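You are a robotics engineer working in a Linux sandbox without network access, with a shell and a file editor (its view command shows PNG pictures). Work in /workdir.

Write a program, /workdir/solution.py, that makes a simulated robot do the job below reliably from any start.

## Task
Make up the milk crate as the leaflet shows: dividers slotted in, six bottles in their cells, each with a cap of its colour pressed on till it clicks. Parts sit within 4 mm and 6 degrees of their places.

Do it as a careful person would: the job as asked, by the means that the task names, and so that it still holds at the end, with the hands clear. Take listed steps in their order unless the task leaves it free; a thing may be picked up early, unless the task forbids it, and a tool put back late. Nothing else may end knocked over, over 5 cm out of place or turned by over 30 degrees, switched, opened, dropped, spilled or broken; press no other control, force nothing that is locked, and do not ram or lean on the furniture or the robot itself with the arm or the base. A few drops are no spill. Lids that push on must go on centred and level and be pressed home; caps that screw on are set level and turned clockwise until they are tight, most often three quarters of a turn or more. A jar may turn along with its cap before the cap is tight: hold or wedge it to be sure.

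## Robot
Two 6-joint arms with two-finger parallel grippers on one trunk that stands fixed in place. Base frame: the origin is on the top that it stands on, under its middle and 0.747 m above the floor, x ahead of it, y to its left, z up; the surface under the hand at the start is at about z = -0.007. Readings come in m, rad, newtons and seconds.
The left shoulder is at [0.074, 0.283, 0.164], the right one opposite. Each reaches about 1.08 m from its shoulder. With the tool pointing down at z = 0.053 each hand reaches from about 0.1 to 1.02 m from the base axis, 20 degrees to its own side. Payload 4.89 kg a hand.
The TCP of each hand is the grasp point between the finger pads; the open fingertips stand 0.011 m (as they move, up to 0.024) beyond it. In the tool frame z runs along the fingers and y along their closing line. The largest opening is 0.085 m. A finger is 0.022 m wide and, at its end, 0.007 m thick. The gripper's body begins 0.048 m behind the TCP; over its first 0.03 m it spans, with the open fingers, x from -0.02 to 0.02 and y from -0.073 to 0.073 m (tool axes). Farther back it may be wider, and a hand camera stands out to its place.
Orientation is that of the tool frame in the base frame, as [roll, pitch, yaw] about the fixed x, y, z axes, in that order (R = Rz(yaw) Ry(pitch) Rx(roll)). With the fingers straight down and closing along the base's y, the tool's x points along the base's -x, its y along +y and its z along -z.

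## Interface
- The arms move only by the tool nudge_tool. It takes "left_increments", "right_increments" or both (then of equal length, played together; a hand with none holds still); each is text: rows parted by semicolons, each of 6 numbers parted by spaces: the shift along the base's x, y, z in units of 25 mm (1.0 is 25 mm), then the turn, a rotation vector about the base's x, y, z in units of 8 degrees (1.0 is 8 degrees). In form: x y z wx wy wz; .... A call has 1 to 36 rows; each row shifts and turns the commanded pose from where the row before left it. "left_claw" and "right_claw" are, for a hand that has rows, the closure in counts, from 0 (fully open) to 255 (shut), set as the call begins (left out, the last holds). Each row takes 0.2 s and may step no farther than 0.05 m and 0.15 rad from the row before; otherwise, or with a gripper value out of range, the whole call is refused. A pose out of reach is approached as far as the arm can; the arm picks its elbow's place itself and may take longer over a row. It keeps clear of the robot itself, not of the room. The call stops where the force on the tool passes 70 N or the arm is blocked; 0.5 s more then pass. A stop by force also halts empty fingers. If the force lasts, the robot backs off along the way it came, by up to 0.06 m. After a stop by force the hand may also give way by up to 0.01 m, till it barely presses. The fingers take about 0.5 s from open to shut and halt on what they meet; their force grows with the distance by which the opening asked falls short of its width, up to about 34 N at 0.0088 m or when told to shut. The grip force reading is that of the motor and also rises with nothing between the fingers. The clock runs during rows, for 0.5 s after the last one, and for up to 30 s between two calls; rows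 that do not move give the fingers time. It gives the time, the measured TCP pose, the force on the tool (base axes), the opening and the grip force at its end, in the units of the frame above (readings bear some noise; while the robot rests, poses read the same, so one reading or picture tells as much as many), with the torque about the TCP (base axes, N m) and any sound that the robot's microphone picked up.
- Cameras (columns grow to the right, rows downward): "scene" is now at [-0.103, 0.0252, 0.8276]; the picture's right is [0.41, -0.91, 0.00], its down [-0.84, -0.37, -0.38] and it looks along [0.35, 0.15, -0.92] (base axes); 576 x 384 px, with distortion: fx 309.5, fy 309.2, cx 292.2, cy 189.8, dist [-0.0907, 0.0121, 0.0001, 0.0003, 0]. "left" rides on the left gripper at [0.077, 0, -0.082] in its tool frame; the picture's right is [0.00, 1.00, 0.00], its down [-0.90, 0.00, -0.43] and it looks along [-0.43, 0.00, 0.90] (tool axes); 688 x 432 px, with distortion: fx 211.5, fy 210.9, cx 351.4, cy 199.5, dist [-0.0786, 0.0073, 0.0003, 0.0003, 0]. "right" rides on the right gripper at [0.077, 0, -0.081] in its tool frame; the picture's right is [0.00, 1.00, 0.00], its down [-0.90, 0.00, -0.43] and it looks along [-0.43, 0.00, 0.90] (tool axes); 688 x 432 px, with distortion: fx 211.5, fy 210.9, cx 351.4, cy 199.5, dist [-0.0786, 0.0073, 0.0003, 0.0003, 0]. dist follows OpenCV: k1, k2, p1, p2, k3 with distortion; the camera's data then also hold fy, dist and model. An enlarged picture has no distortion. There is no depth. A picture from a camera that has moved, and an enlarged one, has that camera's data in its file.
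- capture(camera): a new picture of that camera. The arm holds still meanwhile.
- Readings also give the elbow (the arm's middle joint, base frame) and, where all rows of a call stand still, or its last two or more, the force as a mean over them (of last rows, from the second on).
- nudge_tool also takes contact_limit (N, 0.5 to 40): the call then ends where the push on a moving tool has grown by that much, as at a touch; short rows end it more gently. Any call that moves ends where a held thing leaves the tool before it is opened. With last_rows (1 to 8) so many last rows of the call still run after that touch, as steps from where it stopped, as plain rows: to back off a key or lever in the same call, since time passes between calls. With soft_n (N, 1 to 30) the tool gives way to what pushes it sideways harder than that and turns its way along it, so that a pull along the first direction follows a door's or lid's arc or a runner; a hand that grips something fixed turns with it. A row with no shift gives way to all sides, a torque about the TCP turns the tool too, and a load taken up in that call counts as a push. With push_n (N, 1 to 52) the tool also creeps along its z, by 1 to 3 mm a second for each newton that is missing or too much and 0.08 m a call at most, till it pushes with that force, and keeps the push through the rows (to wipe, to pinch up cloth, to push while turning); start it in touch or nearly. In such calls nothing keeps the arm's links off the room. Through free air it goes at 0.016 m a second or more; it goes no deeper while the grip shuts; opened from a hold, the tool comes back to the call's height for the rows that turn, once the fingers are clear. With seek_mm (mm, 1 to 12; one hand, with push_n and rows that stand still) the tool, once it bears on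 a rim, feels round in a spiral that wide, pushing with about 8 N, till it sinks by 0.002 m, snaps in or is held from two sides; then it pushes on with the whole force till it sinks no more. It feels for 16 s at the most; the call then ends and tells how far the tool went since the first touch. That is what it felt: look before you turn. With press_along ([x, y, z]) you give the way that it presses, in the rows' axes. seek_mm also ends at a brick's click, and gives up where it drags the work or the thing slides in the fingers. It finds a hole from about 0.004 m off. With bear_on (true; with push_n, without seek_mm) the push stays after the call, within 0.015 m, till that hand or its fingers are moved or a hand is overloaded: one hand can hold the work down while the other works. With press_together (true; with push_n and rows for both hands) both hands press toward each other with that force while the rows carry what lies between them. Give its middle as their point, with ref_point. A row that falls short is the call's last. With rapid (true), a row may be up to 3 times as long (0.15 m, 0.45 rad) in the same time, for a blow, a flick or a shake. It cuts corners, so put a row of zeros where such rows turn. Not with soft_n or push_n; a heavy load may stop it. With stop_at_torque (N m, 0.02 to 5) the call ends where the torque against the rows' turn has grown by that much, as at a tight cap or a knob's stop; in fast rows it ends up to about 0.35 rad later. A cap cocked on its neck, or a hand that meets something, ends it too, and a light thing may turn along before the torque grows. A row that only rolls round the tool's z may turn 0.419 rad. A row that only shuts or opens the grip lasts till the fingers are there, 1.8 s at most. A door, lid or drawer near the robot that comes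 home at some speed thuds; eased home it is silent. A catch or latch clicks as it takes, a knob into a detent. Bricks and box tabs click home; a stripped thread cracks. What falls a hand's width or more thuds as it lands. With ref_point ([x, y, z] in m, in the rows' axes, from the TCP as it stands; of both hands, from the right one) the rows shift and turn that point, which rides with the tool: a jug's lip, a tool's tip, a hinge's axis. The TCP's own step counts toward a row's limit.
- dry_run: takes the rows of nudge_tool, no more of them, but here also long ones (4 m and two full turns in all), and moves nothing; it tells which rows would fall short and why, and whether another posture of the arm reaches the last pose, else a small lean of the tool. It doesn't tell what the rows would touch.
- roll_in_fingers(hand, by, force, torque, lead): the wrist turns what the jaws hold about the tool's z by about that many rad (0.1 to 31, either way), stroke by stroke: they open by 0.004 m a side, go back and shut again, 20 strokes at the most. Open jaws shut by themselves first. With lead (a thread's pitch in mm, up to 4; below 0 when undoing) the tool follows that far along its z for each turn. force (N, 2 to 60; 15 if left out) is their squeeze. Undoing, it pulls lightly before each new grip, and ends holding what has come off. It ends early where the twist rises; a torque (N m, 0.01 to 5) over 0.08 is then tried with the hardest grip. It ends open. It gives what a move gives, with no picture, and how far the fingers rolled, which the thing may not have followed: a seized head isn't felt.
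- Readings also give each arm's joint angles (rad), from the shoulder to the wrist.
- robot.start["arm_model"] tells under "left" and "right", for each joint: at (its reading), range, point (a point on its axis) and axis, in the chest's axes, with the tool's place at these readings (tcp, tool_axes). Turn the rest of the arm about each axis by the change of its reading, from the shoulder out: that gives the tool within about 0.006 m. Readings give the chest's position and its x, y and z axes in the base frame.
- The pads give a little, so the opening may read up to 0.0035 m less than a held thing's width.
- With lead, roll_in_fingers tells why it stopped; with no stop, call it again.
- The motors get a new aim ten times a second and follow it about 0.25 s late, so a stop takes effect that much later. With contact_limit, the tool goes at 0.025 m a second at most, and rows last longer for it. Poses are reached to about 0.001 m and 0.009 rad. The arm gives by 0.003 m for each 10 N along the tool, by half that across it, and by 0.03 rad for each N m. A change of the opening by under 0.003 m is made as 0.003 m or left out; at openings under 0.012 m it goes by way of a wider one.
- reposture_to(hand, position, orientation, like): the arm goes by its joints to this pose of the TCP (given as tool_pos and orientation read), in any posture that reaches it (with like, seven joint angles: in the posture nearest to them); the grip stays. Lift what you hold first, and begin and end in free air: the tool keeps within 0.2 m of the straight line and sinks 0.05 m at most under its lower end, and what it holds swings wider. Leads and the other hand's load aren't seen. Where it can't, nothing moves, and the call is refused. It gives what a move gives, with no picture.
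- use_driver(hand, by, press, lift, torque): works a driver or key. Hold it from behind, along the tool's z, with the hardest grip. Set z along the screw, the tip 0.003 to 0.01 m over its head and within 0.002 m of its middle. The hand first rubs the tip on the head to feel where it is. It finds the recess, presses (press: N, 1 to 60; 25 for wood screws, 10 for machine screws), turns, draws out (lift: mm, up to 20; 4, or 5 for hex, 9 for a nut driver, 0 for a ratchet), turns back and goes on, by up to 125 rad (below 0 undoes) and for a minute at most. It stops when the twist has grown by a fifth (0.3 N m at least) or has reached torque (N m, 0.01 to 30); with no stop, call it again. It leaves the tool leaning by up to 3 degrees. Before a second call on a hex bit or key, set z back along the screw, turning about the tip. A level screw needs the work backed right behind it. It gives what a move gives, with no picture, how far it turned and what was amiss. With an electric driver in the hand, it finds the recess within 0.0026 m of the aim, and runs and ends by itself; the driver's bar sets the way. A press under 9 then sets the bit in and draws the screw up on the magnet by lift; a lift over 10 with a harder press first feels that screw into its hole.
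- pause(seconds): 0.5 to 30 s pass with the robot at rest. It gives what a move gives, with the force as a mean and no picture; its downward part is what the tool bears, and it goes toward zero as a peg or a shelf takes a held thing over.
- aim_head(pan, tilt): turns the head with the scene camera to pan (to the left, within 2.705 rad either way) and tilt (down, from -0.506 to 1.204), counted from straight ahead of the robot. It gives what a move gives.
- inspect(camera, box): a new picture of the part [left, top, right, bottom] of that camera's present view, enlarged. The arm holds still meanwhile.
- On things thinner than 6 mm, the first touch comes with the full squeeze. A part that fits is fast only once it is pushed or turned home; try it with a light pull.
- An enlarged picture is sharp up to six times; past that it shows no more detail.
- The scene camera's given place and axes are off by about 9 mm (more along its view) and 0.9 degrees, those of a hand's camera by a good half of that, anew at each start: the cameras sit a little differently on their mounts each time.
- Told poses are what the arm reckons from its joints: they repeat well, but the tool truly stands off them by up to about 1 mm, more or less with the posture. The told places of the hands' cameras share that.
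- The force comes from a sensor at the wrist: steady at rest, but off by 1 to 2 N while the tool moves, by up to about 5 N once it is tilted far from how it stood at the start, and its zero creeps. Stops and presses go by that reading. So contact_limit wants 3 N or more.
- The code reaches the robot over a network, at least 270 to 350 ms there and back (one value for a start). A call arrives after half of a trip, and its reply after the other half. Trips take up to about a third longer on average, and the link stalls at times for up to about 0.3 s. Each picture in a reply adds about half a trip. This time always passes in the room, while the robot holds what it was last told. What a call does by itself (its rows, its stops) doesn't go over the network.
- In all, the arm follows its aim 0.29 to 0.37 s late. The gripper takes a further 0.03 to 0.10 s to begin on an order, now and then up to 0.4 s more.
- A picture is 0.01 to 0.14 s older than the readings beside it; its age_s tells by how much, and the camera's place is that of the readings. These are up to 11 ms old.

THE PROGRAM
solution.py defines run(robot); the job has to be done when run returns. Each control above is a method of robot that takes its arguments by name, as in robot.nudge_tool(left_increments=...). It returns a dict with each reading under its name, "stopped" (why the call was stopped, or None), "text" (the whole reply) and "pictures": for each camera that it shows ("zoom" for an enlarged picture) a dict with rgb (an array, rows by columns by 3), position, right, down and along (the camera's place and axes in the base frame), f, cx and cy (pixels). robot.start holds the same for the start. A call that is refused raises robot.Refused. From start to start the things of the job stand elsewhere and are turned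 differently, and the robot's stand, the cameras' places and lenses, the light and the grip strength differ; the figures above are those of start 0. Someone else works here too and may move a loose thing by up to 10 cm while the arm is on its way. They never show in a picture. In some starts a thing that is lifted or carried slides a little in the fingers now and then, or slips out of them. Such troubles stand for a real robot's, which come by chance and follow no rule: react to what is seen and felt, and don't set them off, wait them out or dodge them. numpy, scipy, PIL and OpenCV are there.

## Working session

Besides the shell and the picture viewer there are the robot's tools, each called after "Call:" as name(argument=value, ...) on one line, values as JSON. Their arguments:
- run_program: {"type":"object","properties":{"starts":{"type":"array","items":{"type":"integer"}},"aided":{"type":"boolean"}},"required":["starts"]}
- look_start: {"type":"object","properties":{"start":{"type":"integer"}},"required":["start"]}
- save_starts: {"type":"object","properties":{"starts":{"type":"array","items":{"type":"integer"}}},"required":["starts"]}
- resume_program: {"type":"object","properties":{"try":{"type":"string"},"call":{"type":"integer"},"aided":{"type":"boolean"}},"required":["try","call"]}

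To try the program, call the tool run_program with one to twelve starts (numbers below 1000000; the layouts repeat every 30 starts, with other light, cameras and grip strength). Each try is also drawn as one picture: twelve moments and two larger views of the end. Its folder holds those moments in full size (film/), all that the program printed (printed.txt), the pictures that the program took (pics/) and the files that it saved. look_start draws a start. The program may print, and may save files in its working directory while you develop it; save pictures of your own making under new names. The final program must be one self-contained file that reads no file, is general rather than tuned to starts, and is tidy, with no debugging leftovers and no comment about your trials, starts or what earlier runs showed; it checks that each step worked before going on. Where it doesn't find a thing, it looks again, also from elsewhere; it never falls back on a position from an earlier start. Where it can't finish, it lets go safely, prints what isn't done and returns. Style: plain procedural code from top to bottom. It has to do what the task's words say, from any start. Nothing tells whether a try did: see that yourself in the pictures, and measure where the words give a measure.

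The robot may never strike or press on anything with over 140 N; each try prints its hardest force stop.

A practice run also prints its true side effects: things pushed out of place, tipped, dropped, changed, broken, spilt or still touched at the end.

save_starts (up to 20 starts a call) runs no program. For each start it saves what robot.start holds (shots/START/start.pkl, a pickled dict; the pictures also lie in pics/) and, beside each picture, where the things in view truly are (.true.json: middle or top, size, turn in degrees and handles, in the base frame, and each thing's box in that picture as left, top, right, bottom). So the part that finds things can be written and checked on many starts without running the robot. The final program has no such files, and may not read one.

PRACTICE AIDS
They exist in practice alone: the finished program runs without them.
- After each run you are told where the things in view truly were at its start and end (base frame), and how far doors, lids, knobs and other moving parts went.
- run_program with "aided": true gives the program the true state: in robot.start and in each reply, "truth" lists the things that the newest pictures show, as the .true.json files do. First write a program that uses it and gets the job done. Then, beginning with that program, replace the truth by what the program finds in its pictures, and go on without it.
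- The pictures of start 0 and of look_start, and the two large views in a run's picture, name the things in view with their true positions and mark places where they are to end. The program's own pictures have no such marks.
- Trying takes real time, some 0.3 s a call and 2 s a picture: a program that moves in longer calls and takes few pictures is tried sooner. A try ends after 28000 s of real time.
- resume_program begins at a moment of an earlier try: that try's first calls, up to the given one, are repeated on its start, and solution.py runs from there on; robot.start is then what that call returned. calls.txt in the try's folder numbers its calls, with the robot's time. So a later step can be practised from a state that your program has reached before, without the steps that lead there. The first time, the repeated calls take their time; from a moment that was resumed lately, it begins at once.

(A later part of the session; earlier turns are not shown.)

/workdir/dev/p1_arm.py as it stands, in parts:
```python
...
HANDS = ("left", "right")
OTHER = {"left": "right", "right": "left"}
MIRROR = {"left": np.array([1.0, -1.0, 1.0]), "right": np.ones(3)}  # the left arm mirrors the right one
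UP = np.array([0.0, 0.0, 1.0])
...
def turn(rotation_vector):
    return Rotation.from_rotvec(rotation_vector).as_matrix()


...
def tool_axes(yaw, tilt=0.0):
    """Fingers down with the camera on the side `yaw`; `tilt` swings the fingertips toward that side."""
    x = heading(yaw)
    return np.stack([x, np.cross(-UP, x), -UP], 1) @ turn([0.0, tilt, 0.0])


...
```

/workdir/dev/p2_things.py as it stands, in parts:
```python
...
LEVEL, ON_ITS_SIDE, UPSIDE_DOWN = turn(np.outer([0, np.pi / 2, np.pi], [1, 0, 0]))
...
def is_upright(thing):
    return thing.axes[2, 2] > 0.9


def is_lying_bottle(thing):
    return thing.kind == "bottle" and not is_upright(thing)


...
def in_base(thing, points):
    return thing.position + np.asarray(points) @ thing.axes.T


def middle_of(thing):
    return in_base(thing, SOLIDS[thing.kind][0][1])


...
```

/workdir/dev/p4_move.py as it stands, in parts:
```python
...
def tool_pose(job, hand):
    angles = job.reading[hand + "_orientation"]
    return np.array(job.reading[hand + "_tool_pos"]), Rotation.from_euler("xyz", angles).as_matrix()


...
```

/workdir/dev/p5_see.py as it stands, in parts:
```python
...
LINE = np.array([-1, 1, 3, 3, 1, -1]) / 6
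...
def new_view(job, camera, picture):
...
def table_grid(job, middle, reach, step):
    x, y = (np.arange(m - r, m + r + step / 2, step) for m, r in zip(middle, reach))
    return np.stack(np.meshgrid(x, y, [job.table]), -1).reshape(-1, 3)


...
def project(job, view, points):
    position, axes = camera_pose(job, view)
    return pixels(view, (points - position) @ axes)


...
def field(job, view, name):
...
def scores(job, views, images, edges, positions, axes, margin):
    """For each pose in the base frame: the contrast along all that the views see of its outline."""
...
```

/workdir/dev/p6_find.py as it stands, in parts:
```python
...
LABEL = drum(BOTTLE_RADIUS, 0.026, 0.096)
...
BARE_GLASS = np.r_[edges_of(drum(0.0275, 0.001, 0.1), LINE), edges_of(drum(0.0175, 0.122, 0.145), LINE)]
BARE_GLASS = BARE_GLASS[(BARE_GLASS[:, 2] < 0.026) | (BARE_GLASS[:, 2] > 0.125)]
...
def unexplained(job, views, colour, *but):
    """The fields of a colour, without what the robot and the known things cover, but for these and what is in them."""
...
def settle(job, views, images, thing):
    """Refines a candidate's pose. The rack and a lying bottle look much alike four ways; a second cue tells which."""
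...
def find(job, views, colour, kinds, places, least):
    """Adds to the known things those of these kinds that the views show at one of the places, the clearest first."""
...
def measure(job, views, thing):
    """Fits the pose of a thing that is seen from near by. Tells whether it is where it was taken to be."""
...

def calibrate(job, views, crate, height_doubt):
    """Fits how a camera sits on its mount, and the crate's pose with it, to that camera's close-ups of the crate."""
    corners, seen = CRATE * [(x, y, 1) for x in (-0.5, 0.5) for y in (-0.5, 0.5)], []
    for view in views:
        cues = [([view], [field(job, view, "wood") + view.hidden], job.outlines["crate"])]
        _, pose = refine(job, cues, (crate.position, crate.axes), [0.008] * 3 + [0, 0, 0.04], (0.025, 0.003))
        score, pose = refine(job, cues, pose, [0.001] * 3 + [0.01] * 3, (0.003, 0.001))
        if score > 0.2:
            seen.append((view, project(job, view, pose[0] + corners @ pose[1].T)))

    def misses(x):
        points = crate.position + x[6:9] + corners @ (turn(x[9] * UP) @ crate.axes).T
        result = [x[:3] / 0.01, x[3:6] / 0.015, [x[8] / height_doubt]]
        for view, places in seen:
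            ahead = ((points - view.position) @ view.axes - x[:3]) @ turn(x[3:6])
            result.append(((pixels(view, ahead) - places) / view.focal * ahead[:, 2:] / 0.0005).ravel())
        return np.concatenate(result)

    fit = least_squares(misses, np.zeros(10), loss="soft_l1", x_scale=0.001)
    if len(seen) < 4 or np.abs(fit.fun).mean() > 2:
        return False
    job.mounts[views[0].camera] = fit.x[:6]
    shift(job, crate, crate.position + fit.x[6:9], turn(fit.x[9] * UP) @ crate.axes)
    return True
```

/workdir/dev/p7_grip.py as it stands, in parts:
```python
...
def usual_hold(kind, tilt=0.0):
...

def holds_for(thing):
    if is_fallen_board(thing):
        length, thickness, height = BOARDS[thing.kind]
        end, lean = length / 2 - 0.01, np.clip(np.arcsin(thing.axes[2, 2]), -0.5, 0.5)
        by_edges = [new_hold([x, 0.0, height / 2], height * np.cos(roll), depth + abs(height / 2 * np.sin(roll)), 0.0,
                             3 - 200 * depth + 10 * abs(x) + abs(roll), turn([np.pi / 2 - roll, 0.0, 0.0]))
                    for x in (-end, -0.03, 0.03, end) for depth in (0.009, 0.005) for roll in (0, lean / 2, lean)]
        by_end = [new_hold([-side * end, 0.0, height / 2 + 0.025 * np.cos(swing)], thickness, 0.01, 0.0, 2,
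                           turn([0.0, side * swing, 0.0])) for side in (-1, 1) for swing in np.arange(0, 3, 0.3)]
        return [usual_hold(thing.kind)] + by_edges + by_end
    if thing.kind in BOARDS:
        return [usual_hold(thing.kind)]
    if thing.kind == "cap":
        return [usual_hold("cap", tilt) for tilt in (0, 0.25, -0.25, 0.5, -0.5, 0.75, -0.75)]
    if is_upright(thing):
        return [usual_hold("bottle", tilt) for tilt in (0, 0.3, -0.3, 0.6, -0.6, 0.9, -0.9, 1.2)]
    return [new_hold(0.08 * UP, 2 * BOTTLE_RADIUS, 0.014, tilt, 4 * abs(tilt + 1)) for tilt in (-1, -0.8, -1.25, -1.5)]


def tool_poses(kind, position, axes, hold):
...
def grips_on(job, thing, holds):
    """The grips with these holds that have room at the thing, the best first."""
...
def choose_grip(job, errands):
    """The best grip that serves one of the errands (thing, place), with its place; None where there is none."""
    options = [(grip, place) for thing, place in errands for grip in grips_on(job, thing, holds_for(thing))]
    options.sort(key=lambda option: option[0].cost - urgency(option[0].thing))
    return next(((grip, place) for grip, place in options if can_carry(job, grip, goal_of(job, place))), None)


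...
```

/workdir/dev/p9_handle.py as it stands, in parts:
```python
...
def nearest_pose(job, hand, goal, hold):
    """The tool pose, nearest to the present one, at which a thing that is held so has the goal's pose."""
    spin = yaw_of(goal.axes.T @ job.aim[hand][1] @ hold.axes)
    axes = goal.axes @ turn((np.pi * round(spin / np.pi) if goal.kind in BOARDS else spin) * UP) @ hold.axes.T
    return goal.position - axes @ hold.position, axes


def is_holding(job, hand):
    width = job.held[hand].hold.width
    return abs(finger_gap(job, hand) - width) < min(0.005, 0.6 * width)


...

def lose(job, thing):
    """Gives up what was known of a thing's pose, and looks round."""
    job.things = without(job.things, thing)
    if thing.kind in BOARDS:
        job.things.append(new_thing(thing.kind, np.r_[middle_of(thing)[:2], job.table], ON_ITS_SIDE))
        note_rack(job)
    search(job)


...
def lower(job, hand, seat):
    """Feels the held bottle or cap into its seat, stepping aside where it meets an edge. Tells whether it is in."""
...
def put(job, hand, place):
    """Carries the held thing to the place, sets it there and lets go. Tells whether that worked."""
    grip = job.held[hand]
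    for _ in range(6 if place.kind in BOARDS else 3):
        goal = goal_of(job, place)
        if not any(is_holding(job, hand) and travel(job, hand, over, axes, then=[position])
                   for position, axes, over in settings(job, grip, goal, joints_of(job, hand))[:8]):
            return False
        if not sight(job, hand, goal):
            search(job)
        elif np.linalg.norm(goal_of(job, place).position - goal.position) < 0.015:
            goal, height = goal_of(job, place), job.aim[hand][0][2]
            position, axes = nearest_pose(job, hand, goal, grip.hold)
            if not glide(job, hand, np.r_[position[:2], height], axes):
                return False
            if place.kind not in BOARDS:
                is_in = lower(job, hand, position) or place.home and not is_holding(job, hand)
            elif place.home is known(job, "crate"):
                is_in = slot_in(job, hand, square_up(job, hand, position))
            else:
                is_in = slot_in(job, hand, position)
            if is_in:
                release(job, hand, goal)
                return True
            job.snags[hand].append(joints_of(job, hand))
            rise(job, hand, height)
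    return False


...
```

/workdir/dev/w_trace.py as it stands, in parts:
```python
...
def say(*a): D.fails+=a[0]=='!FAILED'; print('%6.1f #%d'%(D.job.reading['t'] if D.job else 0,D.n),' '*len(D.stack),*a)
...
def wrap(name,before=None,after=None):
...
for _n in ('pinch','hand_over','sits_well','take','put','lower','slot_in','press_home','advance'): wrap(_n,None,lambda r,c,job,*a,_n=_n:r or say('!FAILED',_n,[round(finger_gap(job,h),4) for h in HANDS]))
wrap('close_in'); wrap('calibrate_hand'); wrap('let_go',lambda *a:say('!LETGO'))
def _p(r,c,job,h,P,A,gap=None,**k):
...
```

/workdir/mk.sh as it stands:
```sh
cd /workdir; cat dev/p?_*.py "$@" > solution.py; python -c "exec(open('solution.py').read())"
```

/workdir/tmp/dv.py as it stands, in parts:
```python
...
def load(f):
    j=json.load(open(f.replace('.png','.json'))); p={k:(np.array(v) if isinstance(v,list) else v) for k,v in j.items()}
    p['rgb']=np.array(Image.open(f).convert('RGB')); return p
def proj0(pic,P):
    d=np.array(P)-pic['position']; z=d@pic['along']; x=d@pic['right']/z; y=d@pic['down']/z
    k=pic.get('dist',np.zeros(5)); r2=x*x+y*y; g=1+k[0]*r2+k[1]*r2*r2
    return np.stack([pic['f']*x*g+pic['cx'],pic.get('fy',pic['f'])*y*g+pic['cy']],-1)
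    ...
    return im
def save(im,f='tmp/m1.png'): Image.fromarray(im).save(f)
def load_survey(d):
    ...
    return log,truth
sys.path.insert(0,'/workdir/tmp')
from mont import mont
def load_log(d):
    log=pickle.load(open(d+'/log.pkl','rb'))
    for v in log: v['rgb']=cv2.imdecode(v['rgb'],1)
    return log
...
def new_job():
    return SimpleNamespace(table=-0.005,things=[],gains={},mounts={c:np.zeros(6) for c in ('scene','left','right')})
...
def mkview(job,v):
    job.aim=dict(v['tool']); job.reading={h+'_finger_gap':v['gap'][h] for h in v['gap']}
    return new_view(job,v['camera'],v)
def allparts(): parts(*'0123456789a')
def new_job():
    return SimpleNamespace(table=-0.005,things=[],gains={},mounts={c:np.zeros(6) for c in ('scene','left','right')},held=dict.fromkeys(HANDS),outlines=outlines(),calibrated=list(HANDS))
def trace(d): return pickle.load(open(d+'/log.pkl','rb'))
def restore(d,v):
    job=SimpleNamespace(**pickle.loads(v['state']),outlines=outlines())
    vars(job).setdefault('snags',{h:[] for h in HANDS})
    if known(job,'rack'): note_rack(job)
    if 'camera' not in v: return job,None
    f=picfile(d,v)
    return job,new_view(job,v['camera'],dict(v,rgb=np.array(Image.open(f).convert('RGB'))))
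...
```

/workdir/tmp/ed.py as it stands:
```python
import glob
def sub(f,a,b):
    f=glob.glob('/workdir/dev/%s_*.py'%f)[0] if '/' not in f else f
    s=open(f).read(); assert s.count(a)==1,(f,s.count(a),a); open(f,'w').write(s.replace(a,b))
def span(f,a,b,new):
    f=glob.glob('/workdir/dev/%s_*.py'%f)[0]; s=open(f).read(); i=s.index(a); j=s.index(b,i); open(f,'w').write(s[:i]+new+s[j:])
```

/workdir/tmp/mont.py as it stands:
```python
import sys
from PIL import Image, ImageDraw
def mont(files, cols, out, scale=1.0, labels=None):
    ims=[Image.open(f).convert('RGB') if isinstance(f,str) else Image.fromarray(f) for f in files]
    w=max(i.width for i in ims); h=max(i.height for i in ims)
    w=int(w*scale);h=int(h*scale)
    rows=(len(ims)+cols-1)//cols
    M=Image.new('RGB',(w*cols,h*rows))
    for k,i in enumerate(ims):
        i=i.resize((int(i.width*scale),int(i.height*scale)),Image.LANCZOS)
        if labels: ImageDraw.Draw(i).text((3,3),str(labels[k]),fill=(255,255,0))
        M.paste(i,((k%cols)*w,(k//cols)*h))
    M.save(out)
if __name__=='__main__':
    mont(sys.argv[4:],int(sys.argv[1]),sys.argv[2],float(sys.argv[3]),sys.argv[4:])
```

```bash
cd /workdir && cat > tmp/g1.py <<'E'
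import sys; sys.path.insert(0,'/workdir/tmp')
import dv; from dv import *
dv.allparts(); globals().update(vars(dv))
S=[]
for d in sorted(glob.glob('runs/0[234]*_start*')):
    if not os.path.exists(d+'/log.pkl') or int(d[5:8])<27: continue
    try: L=trace(d)
    except Exception: continue
    for v in L:
        if 'camera' not in v or 'close_in' not in v['stack'] or 'search' in v['stack']: continue
        st=pickle.loads(v['state']); h=v['camera']; p=st['aim'][h][0]
        c=[t for t in st['things'] if t.kind=='bottle' and t.axes[2,2]<.5 and np.linalg.norm((middle_of(t)-p)[:2])<.1 and st['reading'][h+'_finger_gap']>.07]
        if c:
            try: job,view=restore(d,v)
            except Exception as e: print(d,e); continue
            t=[t for t in job.things if t.kind=='bottle' and np.allclose(t.position,c[0].position)][0]
            ok=measure(job,[view],t); view.fields={}
            S.append((d[5:]+':%d'%v['n'],job,view,t))
# 5014 by hand
for f,h in (('384_right','right'),('387_right','right'),('492_right','right'),('494_right','right'),('497_right','right'),('941_right','right'),('945_left','left'),('947_left','left')):
    pic=load('runs/044_start5014/pics/%s.png'%f); job=new_job(); job.table=-.002
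    A=np.stack([pic['right'],pic['down'],pic['along']],1)@np.array([[0,1,0],[-.9,0,-.436],[-.436,0,.9]]); P=pic['position']-A@[.077,0,-.082]
    job.aim={h:(P,A),OTHER[h]:(np.array([.5,-.5,.5])*MIRROR[OTHER[h]],tool_axes(np.pi))}
    job.reading={k+s:x for k in HANDS for s,x in (('_finger_gap',.078),('_tool_pos',job.aim[k][0]),('_orientation',Rotation.from_matrix(job.aim[k][1]).as_euler('xyz')))}
    job.gains[h]=np.ones(3,np.float32)
    view=new_view(job,h,pic)
    find(job,[view],'red',['bottle'],table_grid(job,(-.11,.215),(.08,.08),.01),.3)
    t=job.things[0]; measure(job,[view],t); view.fields={}; print(f,middle_of(t),t.axes[:,2])
    if t.axes[0,2]>0: m=in_base(t,LABEL[1]); t.axes=turn(np.pi*UP)@t.axes; t.position=m-t.axes@LABEL[1]
    S.append((f,job,view,t))
pickle.dump(S,open('tmp/lying.pkl','wb')); print(len(S))
ims=[]
for n,job,view,t in S:
    u=project(job,view,in_base(t,LABEL[1])[None])[0]; im=view.rgb.copy()
    m=project(job,view,in_base(t,[[0,0,.16]]))[0]; cv2.circle(im,tuple(int(x) for x in m),3,(255,255,0),-1)
    ims.append(cv2.getRectSubPix(im,(240,240),tuple(float(x) for x in u)))
mont(ims,8,'tmp/m1.png',.8,[s[0].replace('_start',' ') for s in S])
E
python tmp/g1.py
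```

```text
384_right [-0.0855  0.2182  0.0505] [0. 0. 1.]
387_right [-0.0858  0.2207  0.0505] [0. 0. 1.]
492_right [-0.0957  0.2203  0.0505] [0. 0. 1.]
494_right [-0.1022  0.2171  0.026 ] [-0.9953 -0.097   0.    ]
497_right [-0.0977  0.2186  0.0505] [0. 0. 1.]
941_right [-0.1181  0.2177  0.026 ] [-0.9973 -0.0738  0.    ]
945_left [-0.1158  0.2142  0.026 ] [-0.995  -0.1002  0.    ]
947_left [-0.1173  0.2138  0.026 ] [-0.995  -0.0996  0.    ]
59
```

View /workdir/tmp/m1.png

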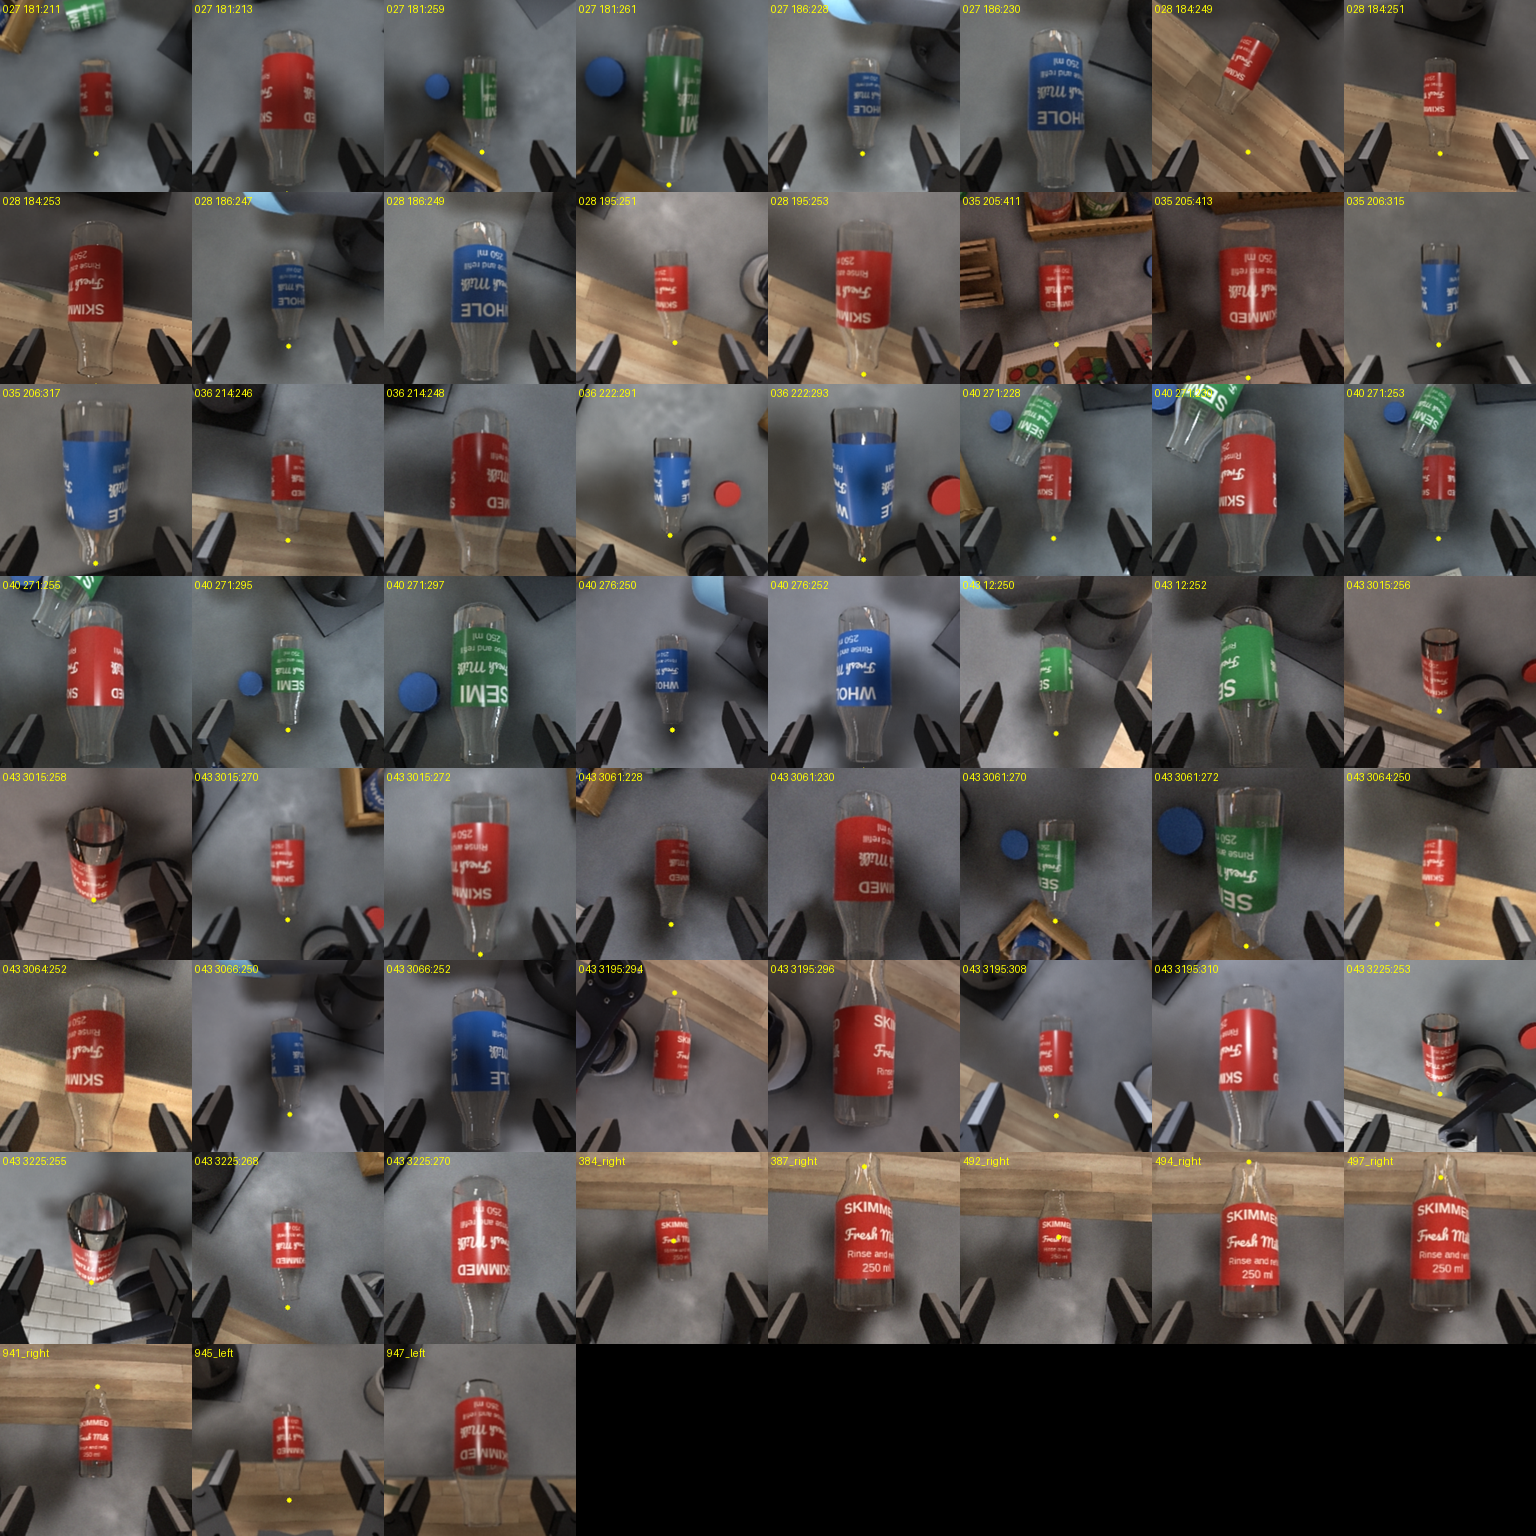

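```bash
cd /workdir && cat > tmp/g2.py <<'E'
import sys; sys.path.insert(0,'/workdir/tmp')
import dv; from dv import *
dv.allparts(); globals().update(vars(dv))
S=pickle.load(open('tmp/lying.pkl','rb'))
RIDGE=np.array([-2,-1,3,3,-1,-2])/6
def glass(prof):
    g=BARE_GLASS.copy(); g[:,12:]=prof; return g
V=[('line6',glass(LINE),.006),('line4',glass(LINE),.004),('ridge6',glass(RIDGE),.006),('ridge8',glass(RIDGE),.008)]
R=[]
for n,job,view,t in S:
    if is_upright(t):
        t.axes=turn((np.pi/2+.1+np.pi)*UP)@ON_ITS_SIDE; t.position=np.array([-.103,.217,.026])-t.axes@LABEL[1]
        measure(job,[view],t); measure(job,[view],t)
    m=in_base(t,LABEL[1]); A=np.array([t.axes,turn(np.pi*UP)@t.axes]); P=m-A@LABEL[1]
    im=[field(job,view,'glass')+view.hidden]
    r=[scores(job,[view],im,g,P,A,mg) for _,g,mg in V]; R.append([a-b for a,b in r])
    z=t.axes[:,2].copy(); t.axes,t.position=A[1],P[1]
    settle(job,[view],unexplained(job,[view],t.colour,t),t)
    print(n,np.round(r[0],2),np.round(R[-1],2),'settle %.2f'%(z@t.axes[:,2]))
R=np.array(R); print(R.min(0),R.mean(0),R.mean(0)/R.std(0))
E
python tmp/g2.py
```

```text
027_start181:211 [0.54 0.37] [0.17 0.16 0.17 0.2 ] settle 1.00
027_start181:213 [0.53 0.27] [0.26 0.27 0.3  0.3 ] settle 1.00
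027_start181:259 [0.5  0.42] [0.08 0.08 0.06 0.05] settle 1.00
027_start181:261 [0.5  0.32] [0.19 0.19 0.14 0.17] settle 1.00
027_start186:228 [0.51 0.36] [0.15 0.15 0.12 0.13] settle 1.00
027_start186:230 [0.5  0.33] [0.18 0.2  0.17 0.11] settle 1.00
028_start184:249 [0.61 0.5 ] [0.11 0.09 0.01 0.03] settle 1.00
028_start184:251 [0.78 0.38] [0.4  0.41 0.37 0.36] settle 1.00
028_start184:253 [0.58 0.37] [0.22 0.27 0.27 0.2 ] settle 1.00
028_start186:247 [0.55 0.36] [0.19 0.21 0.18 0.16] settle 1.00
028_start186:249 [0.5  0.33] [0.17 0.2  0.15 0.08] settle 1.00
028_start195:251 [0.54 0.3 ] [0.24 0.24 0.15 0.17] settle 1.00
028_start195:253 [0.45 0.28] [0.17 0.18 0.16 0.12] settle 1.00
035_start205:411 [0.54 0.54] [0.   0.01 0.05 0.05] settle -1.00
035_start205:413 [0.6  0.57] [ 0.03 -0.    0.02  0.03] settle 1.00
035_start206:315 [0.74 0.27] [0.47 0.48 0.37 0.41] settle 1.00
035_start206:317 [0.67 0.29] [0.38 0.46 0.33 0.27] settle 1.00
036_start214:246 [0.58 0.35] [0.22 0.24 0.19 0.23] settle 1.00
036_start214:248 [0.52 0.34] [0.18 0.23 0.2  0.14] settle 1.00
036_start222:291 [0.71 0.24] [0.47 0.52 0.36 0.35] settle 1.00
036_start222:293 [0.72 0.29] [0.43 0.49 0.39 0.38] settle 1.00
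040_start271:228 [0.78 0.51] [0.27 0.23 0.18 0.22] settle 1.00
040_start271:230 [0.79 0.45] [0.34 0.38 0.35 0.27] settle 1.00
040_start271:253 [0.82 0.54] [0.27 0.27 0.23 0.24] settle 1.00
040_start271:255 [0.76 0.5 ] [0.26 0.31 0.3  0.27] settle 1.00
040_start271:295 [0.74 0.39] [0.34 0.36 0.29 0.33] settle 1.00
040_start271:297 [0.67 0.34] [0.33 0.42 0.34 0.31] settle 1.00
040_start276:250 [0.55 0.33] [0.22 0.24 0.19 0.2 ] settle 1.00
040_start276:252 [0.55 0.27] [0.28 0.36 0.29 0.22] settle 1.00
043_start12:250 [0.76 0.57] [0.2  0.22 0.28 0.28] settle 1.00
043_start12:252 [0.68 0.46] [0.22 0.19 0.2  0.25] settle 1.00
043_start3015:256 [0.68 0.45] [0.23 0.27 0.21 0.18] settle 1.00
043_start3015:258 [0.78 0.47] [0.31 0.37 0.24 0.25] settle 1.00
043_start3015:270 [0.56 0.29] [0.27 0.3  0.22 0.22] settle 1.00
043_start3015:272 [0.47 0.27] [0.2  0.22 0.18 0.14] settle 1.00
043_start3061:228 [0.6  0.42] [0.18 0.21 0.2  0.19] settle 1.00
043_start3061:230 [0.6  0.36] [0.24 0.29 0.28 0.22] settle 1.00
043_start3061:270 [0.73 0.39] [0.34 0.33 0.18 0.19] settle 1.00
043_start3061:272 [0.76 0.39] [0.38 0.39 0.27 0.27] settle 1.00
043_start3064:250 [0.71 0.43] [0.28 0.28 0.25 0.28] settle 1.00
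043_start3064:252 [0.54 0.36] [0.17 0.26 0.21 0.18] settle 1.00
043_start3066:250 [0.61 0.44] [0.17 0.2  0.22 0.24] settle 1.00
043_start3066:252 [0.54 0.39] [0.15 0.17 0.17 0.14] settle 1.00
043_start3195:294 [0.64 0.3 ] [0.34 0.34 0.2  0.21] settle 1.00
043_start3195:296 [0.53 0.26] [0.27 0.37 0.26 0.24] settle 1.00
043_start3195:308 [0.54 0.27] [0.27 0.28 0.15 0.17] settle 1.00
043_start3195:310 [0.46 0.2 ] [0.26 0.32 0.21 0.2 ] settle 1.00
043_start3225:253 [0.75 0.32] [0.42 0.48 0.29 0.28] settle 1.00
043_start3225:255 [0.69 0.36] [0.33 0.27 0.15 0.18] settle 1.00
043_start3225:268 [0.54 0.31] [0.23 0.25 0.15 0.15] settle 1.00
043_start3225:270 [0.5  0.21] [0.29 0.33 0.25 0.16] settle 1.00
384_right [0.63 0.4 ] [0.23 0.22 0.14 0.2 ] settle 1.00
387_right [0.64 0.44] [0.2  0.25 0.24 0.23] settle -1.00
492_right [0.73 0.37] [0.36 0.37 0.22 0.25] settle 1.00
494_right [0.61 0.4 ] [0.21 0.2  0.19 0.24] settle 1.00
497_right [0.6  0.43] [0.17 0.18 0.16 0.19] settle 1.00
941_right [0.71 0.41] [0.3  0.29 0.18 0.22] settle 1.00
945_left [0.39 0.27] [0.12 0.11 0.05 0.11] settle 1.00
947_left [0.25 0.25] [ 0.   -0.   -0.1  -0.03] settle 1.00
[ 0.0017 -0.0021 -0.1012 -0.0329] [0.2434 0.2642 0.2061 0.2044] [2.3905 2.297  2.2084 2.3757]
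```

```bash
cd /workdir && cat > solution.py <<'E'
def run(robot):
    print([l for l in robot.start["text"].split("\n") if l.startswith(("right_t","right_f","stop","heard"))])
E
for s in 5010 5011 5012 5013 5015; do sed -n 60,90p runs/044_start$s/calls.txt | awk '{printf "%s%.1f ", substr($4,1,1), $2-p; p=$2} END {print ""}'; done;  sed -n 60,90p runs/044_start5020/calls.txt | awk '{printf "%s%.1f ", substr($4,1,1), $2-p; p=$2} END {print ""}'; grep -h "STOP" runs/0[234]*/printed.txt | cut -c12-170 | sed 's/^ *//' | sort | uniq -c | sort -rn | head -20
```

```text
n131.7 n1.8 n1.6 n2.0 n2.5 c0.3 i0.7 n1.4 n1.7 n3.0 n2.8 n1.1 n1.8 n1.7 n2.0 n3.3 n1.2 n1.5 n3.4 n4.5 n1.6 n1.7 n1.6 c0.4 i0.5 n2.6 c0.3 n2.0 c0.3 n1.5 n3.4 
n130.5 n1.8 n1.6 n2.0 n2.4 c0.3 i0.6 n1.4 n1.8 n3.2 n2.2 n1.2 n1.8 n1.5 n2.0 n3.2 n1.2 n1.5 n3.4 n4.5 n1.7 n1.8 n1.4 c0.3 i0.5 n2.6 c0.4 n1.9 c0.3 n1.6 n3.6 
c135.3 i0.5 n2.9 c0.4 n2.0 c0.3 n1.6 n3.6 n1.8 n1.7 n2.0 n2.7 c0.4 i0.8 n1.4 n1.9 n3.0 n2.6 n1.2 n1.8 n1.9 n1.9 n3.9 n4.4 n1.6 n1.6 n1.9 n1.7 c0.3 i0.5 n3.0 
n128.8 n1.9 n1.5 n2.0 n2.5 c0.3 i0.6 n1.3 n1.7 n3.2 n2.1 n1.1 n1.7 n1.5 n1.9 n3.3 n1.1 n1.5 n3.2 n4.5 n1.5 n1.7 n1.3 c0.2 i0.5 n2.8 c0.3 n1.8 c0.4 n1.4 n3.3 
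n126.8 n1.7 n1.6 n1.9 n2.4 c0.3 i0.6 n1.4 n1.7 n3.0 n2.7 n1.1 n1.8 n1.5 n1.9 n3.8 n4.4 n1.5 n1.8 n1.6 c0.3 i0.4 n2.5 c0.4 n1.9 c0.3 n1.5 n3.4 n1.7 n1.5 n2.0 
n134.6 n2.1 n1.7 n2.1 n2.7 c0.3 i0.7 n1.5 n1.9 n3.1 n2.8 n1.3 n1.9 n1.8 n2.1 n3.9 n2.5 n1.5 n1.7 n1.9 n3.5 n1.6 n2.6 c0.3 c0.6 c0.6 n2.4 c0.4 n3.2 c0.4 n2.5 
     57 !STOP stopped in row 3 (left hand): the held thing left the tool; the commanded pose is now the measured one
     47 !STOP stopped in row 3 (right hand): the held thing left the tool; the commanded pose is now the measured one
      5 !STOP stopped in row 4 (right hand): the held thing left the tool; the commanded pose is now the measured one
      5 !STOP stopped in row 2 (left hand): the held thing left the tool; the commanded pose is now the measured one
      2 !STOP stopped in row 2 (right hand): the held thing left the tool; the commanded pose is now the measured one
      1 !STOP stopped in row 4 (left hand): the held thing left the tool; the commanded pose is now the measured one
      1 !STOP stopped in row 1 (right hand): the force on the tool passed its limit at 70 N (the readings are from after the stop); the commanded pose is now th
```

Call:
resume_program(try="044_start5020", call=75)

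```text
start 5020: the program ran to its end; ended at 165 s after 0 calls; force stops 0; side effects: dairy long is still touched; picture: runs/046_start5020/film.png
truly, at the start (base frame, m): milk crate middle [0.367, 0.088, 0.031], turned 39.0 degrees; long divider middle [0.449, -0.186, 0.043], turned -94.0 degrees; short divider middle [0.359, -0.18, 0.043], turned -94.0 degrees; short divider middle [0.404, -0.183, 0.043], turned -94.0 degrees; whole milk bottle middle [0.248, 0.417, 0.071], turned -20.0 degrees; whole milk bottle middle [0.166, 0.131, 0.071], turned 25.0 degrees; semi-skimmed milk bottle middle [0.305, 0.277, 0.071], turned 63.0 degrees; semi-skimmed milk bottle middle [0.447, 0.537, 0.071], turned 25.0 degrees; skimmed milk bottle middle [0.334, 0.369, 0.071], turned 77.0 degrees; skimmed milk bottle middle [0.512, 0.345, 0.071], turned -60.0 degrees; blue bottle cap middle [0.203, -0.312, 0.005], turned 1.0 degrees; blue bottle cap middle [0.073, 0.082, 0.005], turned -148.0 degrees; green bottle cap middle [0.162, -0.155, 0.005], turned 21.0 degrees; green bottle cap middle [0.077, -0.214, 0.005], turned -26.0 degrees; red bottle cap middle [0.246, -0.237, 0.005], turned -34.0 degrees; red bottle cap middle [0.181, -0.053, 0.005], turned -48.0 degrees
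truly, at the end (base frame, m): milk crate middle [0.367, 0.088, 0.031], turned 39.0 degrees; long divider middle [0.367, 0.088, 0.096], turned -141.0 degrees; short divider middle [0.359, -0.18, 0.043], turned -94.0 degrees; short divider middle [0.403, -0.183, 0.043], turned -94.0 degrees; whole milk bottle middle [0.248, 0.417, 0.071], turned -20.0 degrees; whole milk bottle middle [0.166, 0.131, 0.071], turned 25.0 degrees; semi-skimmed milk bottle middle [0.305, 0.277, 0.071], turned 63.0 degrees; semi-skimmed milk bottle middle [0.447, 0.537, 0.071], turned 25.0 degrees; skimmed milk bottle middle [0.334, 0.369, 0.071], turned 77.0 degrees; skimmed milk bottle middle [0.512, 0.345, 0.071], turned -60.0 degrees; blue bottle cap middle [0.203, -0.312, 0.005], turned 1.0 degrees; blue bottle cap middle [0.073, 0.082, 0.005], turned -148.0 degrees; green bottle cap middle [0.162, -0.155, 0.005], turned 21.0 degrees; green bottle cap middle [0.077, -0.214, 0.005], turned -26.0 degrees; red bottle cap middle [0.246, -0.237, 0.005], turned -34.0 degrees; red bottle cap middle [0.181, -0.053, 0.005], turned -48.0 degrees
['right_tool_pos: [0.3665, 0.0873, 0.1214]', 'right_force: [-0.6, 0.2, 0.1]', 'right_torque: [-0.02, -0.09, 0.01]', 'right_finger_gap: 0.0039']
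```

```bash
cd /workdir && cat > tmp/e20.py <<'E'
import sys; sys.path.insert(0,'/workdir/tmp')
from ed import *
sub('p9','''                is_in = lower(job, hand, position) or place.home and not is_holding(job, hand)
''','''                is_in = lower(job, hand, position)
''')
sub('p9','''            if is_in:
                release''','''            if is_in or place.home and not is_holding(job, hand):  # what slips out here falls into its place
                release''')
sub('p9','''            lose(job, thing)
            return None
        position, axes = nearest_pose(job, hand, thing, grip.hold)
''','''            lose(job, thing)
            return None
        if is_lying_bottle(thing) and swap_ends(job, views, thing):
            break
        position, axes = nearest_pose(job, hand, thing, grip.hold)
''')
sub('p6','''def calibrate(job, views''','''def swap_ends(job, views, bottle):
    """Turns a lying bottle's pose round where its neck shows at the other end. Tells whether it did."""
    axes = np.array([bottle.axes, turn(np.pi * UP) @ bottle.axes])
    positions = in_base(bottle, LABEL[1]) - axes @ LABEL[1]
    images = [field(job, view, "glass") + view.hidden for view in views]
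    way = np.argmax(scores(job, views, images, BARE_GLASS, positions, axes, 0.006) + [0.07, 0.0])
    bottle.position, bottle.axes = positions[way], axes[way]
    return way == 1


def calibrate(job, views''')
sub('p7','def holds_for(thing):','def holds_for(thing, for_crate=False):')
sub('p7','''    if is_upright(thing):
        return [usual_hold("bottle", tilt) for tilt in (0, 0.3, -0.3, 0.6, -0.6, 0.9, -0.9, 1.2)]
''','''    if is_upright(thing):
        # In a steep grip the camera can't tell the bottle's lean well enough for a cell.
        steep = () if for_crate else (0.6, -0.6, 0.9, -0.9, 1.2)
        return [usual_hold("bottle", tilt) for tilt in (0, 0.3, -0.3, *steep)]
''')
sub('p7','''    options = [(grip, place) for thing, place in errands for grip in grips_on(job, thing, holds_for(thing))]
''','''    options = [(grip, place) for thing, place in errands
               for grip in grips_on(job, thing, holds_for(thing, place.home is not None))]
''')
E
python tmp/e20.py
cat > dev/f_flip.py <<'E'
wrap('swap_ends',None,lambda r,c,*a:r and say('!SWAPPED'))
def _flip(r,c,job):
    for t in job.things:
        if is_lying_bottle(t):
            m=in_base(t,LABEL[1]); t.axes=turn(np.pi*UP)@t.axes; t.position=m-t.axes@LABEL[1]
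wrap('survey',None,_flip)
E
sh mk.sh dev/w_trace.py dev/f_flip.py
```

```text
(no output)
```

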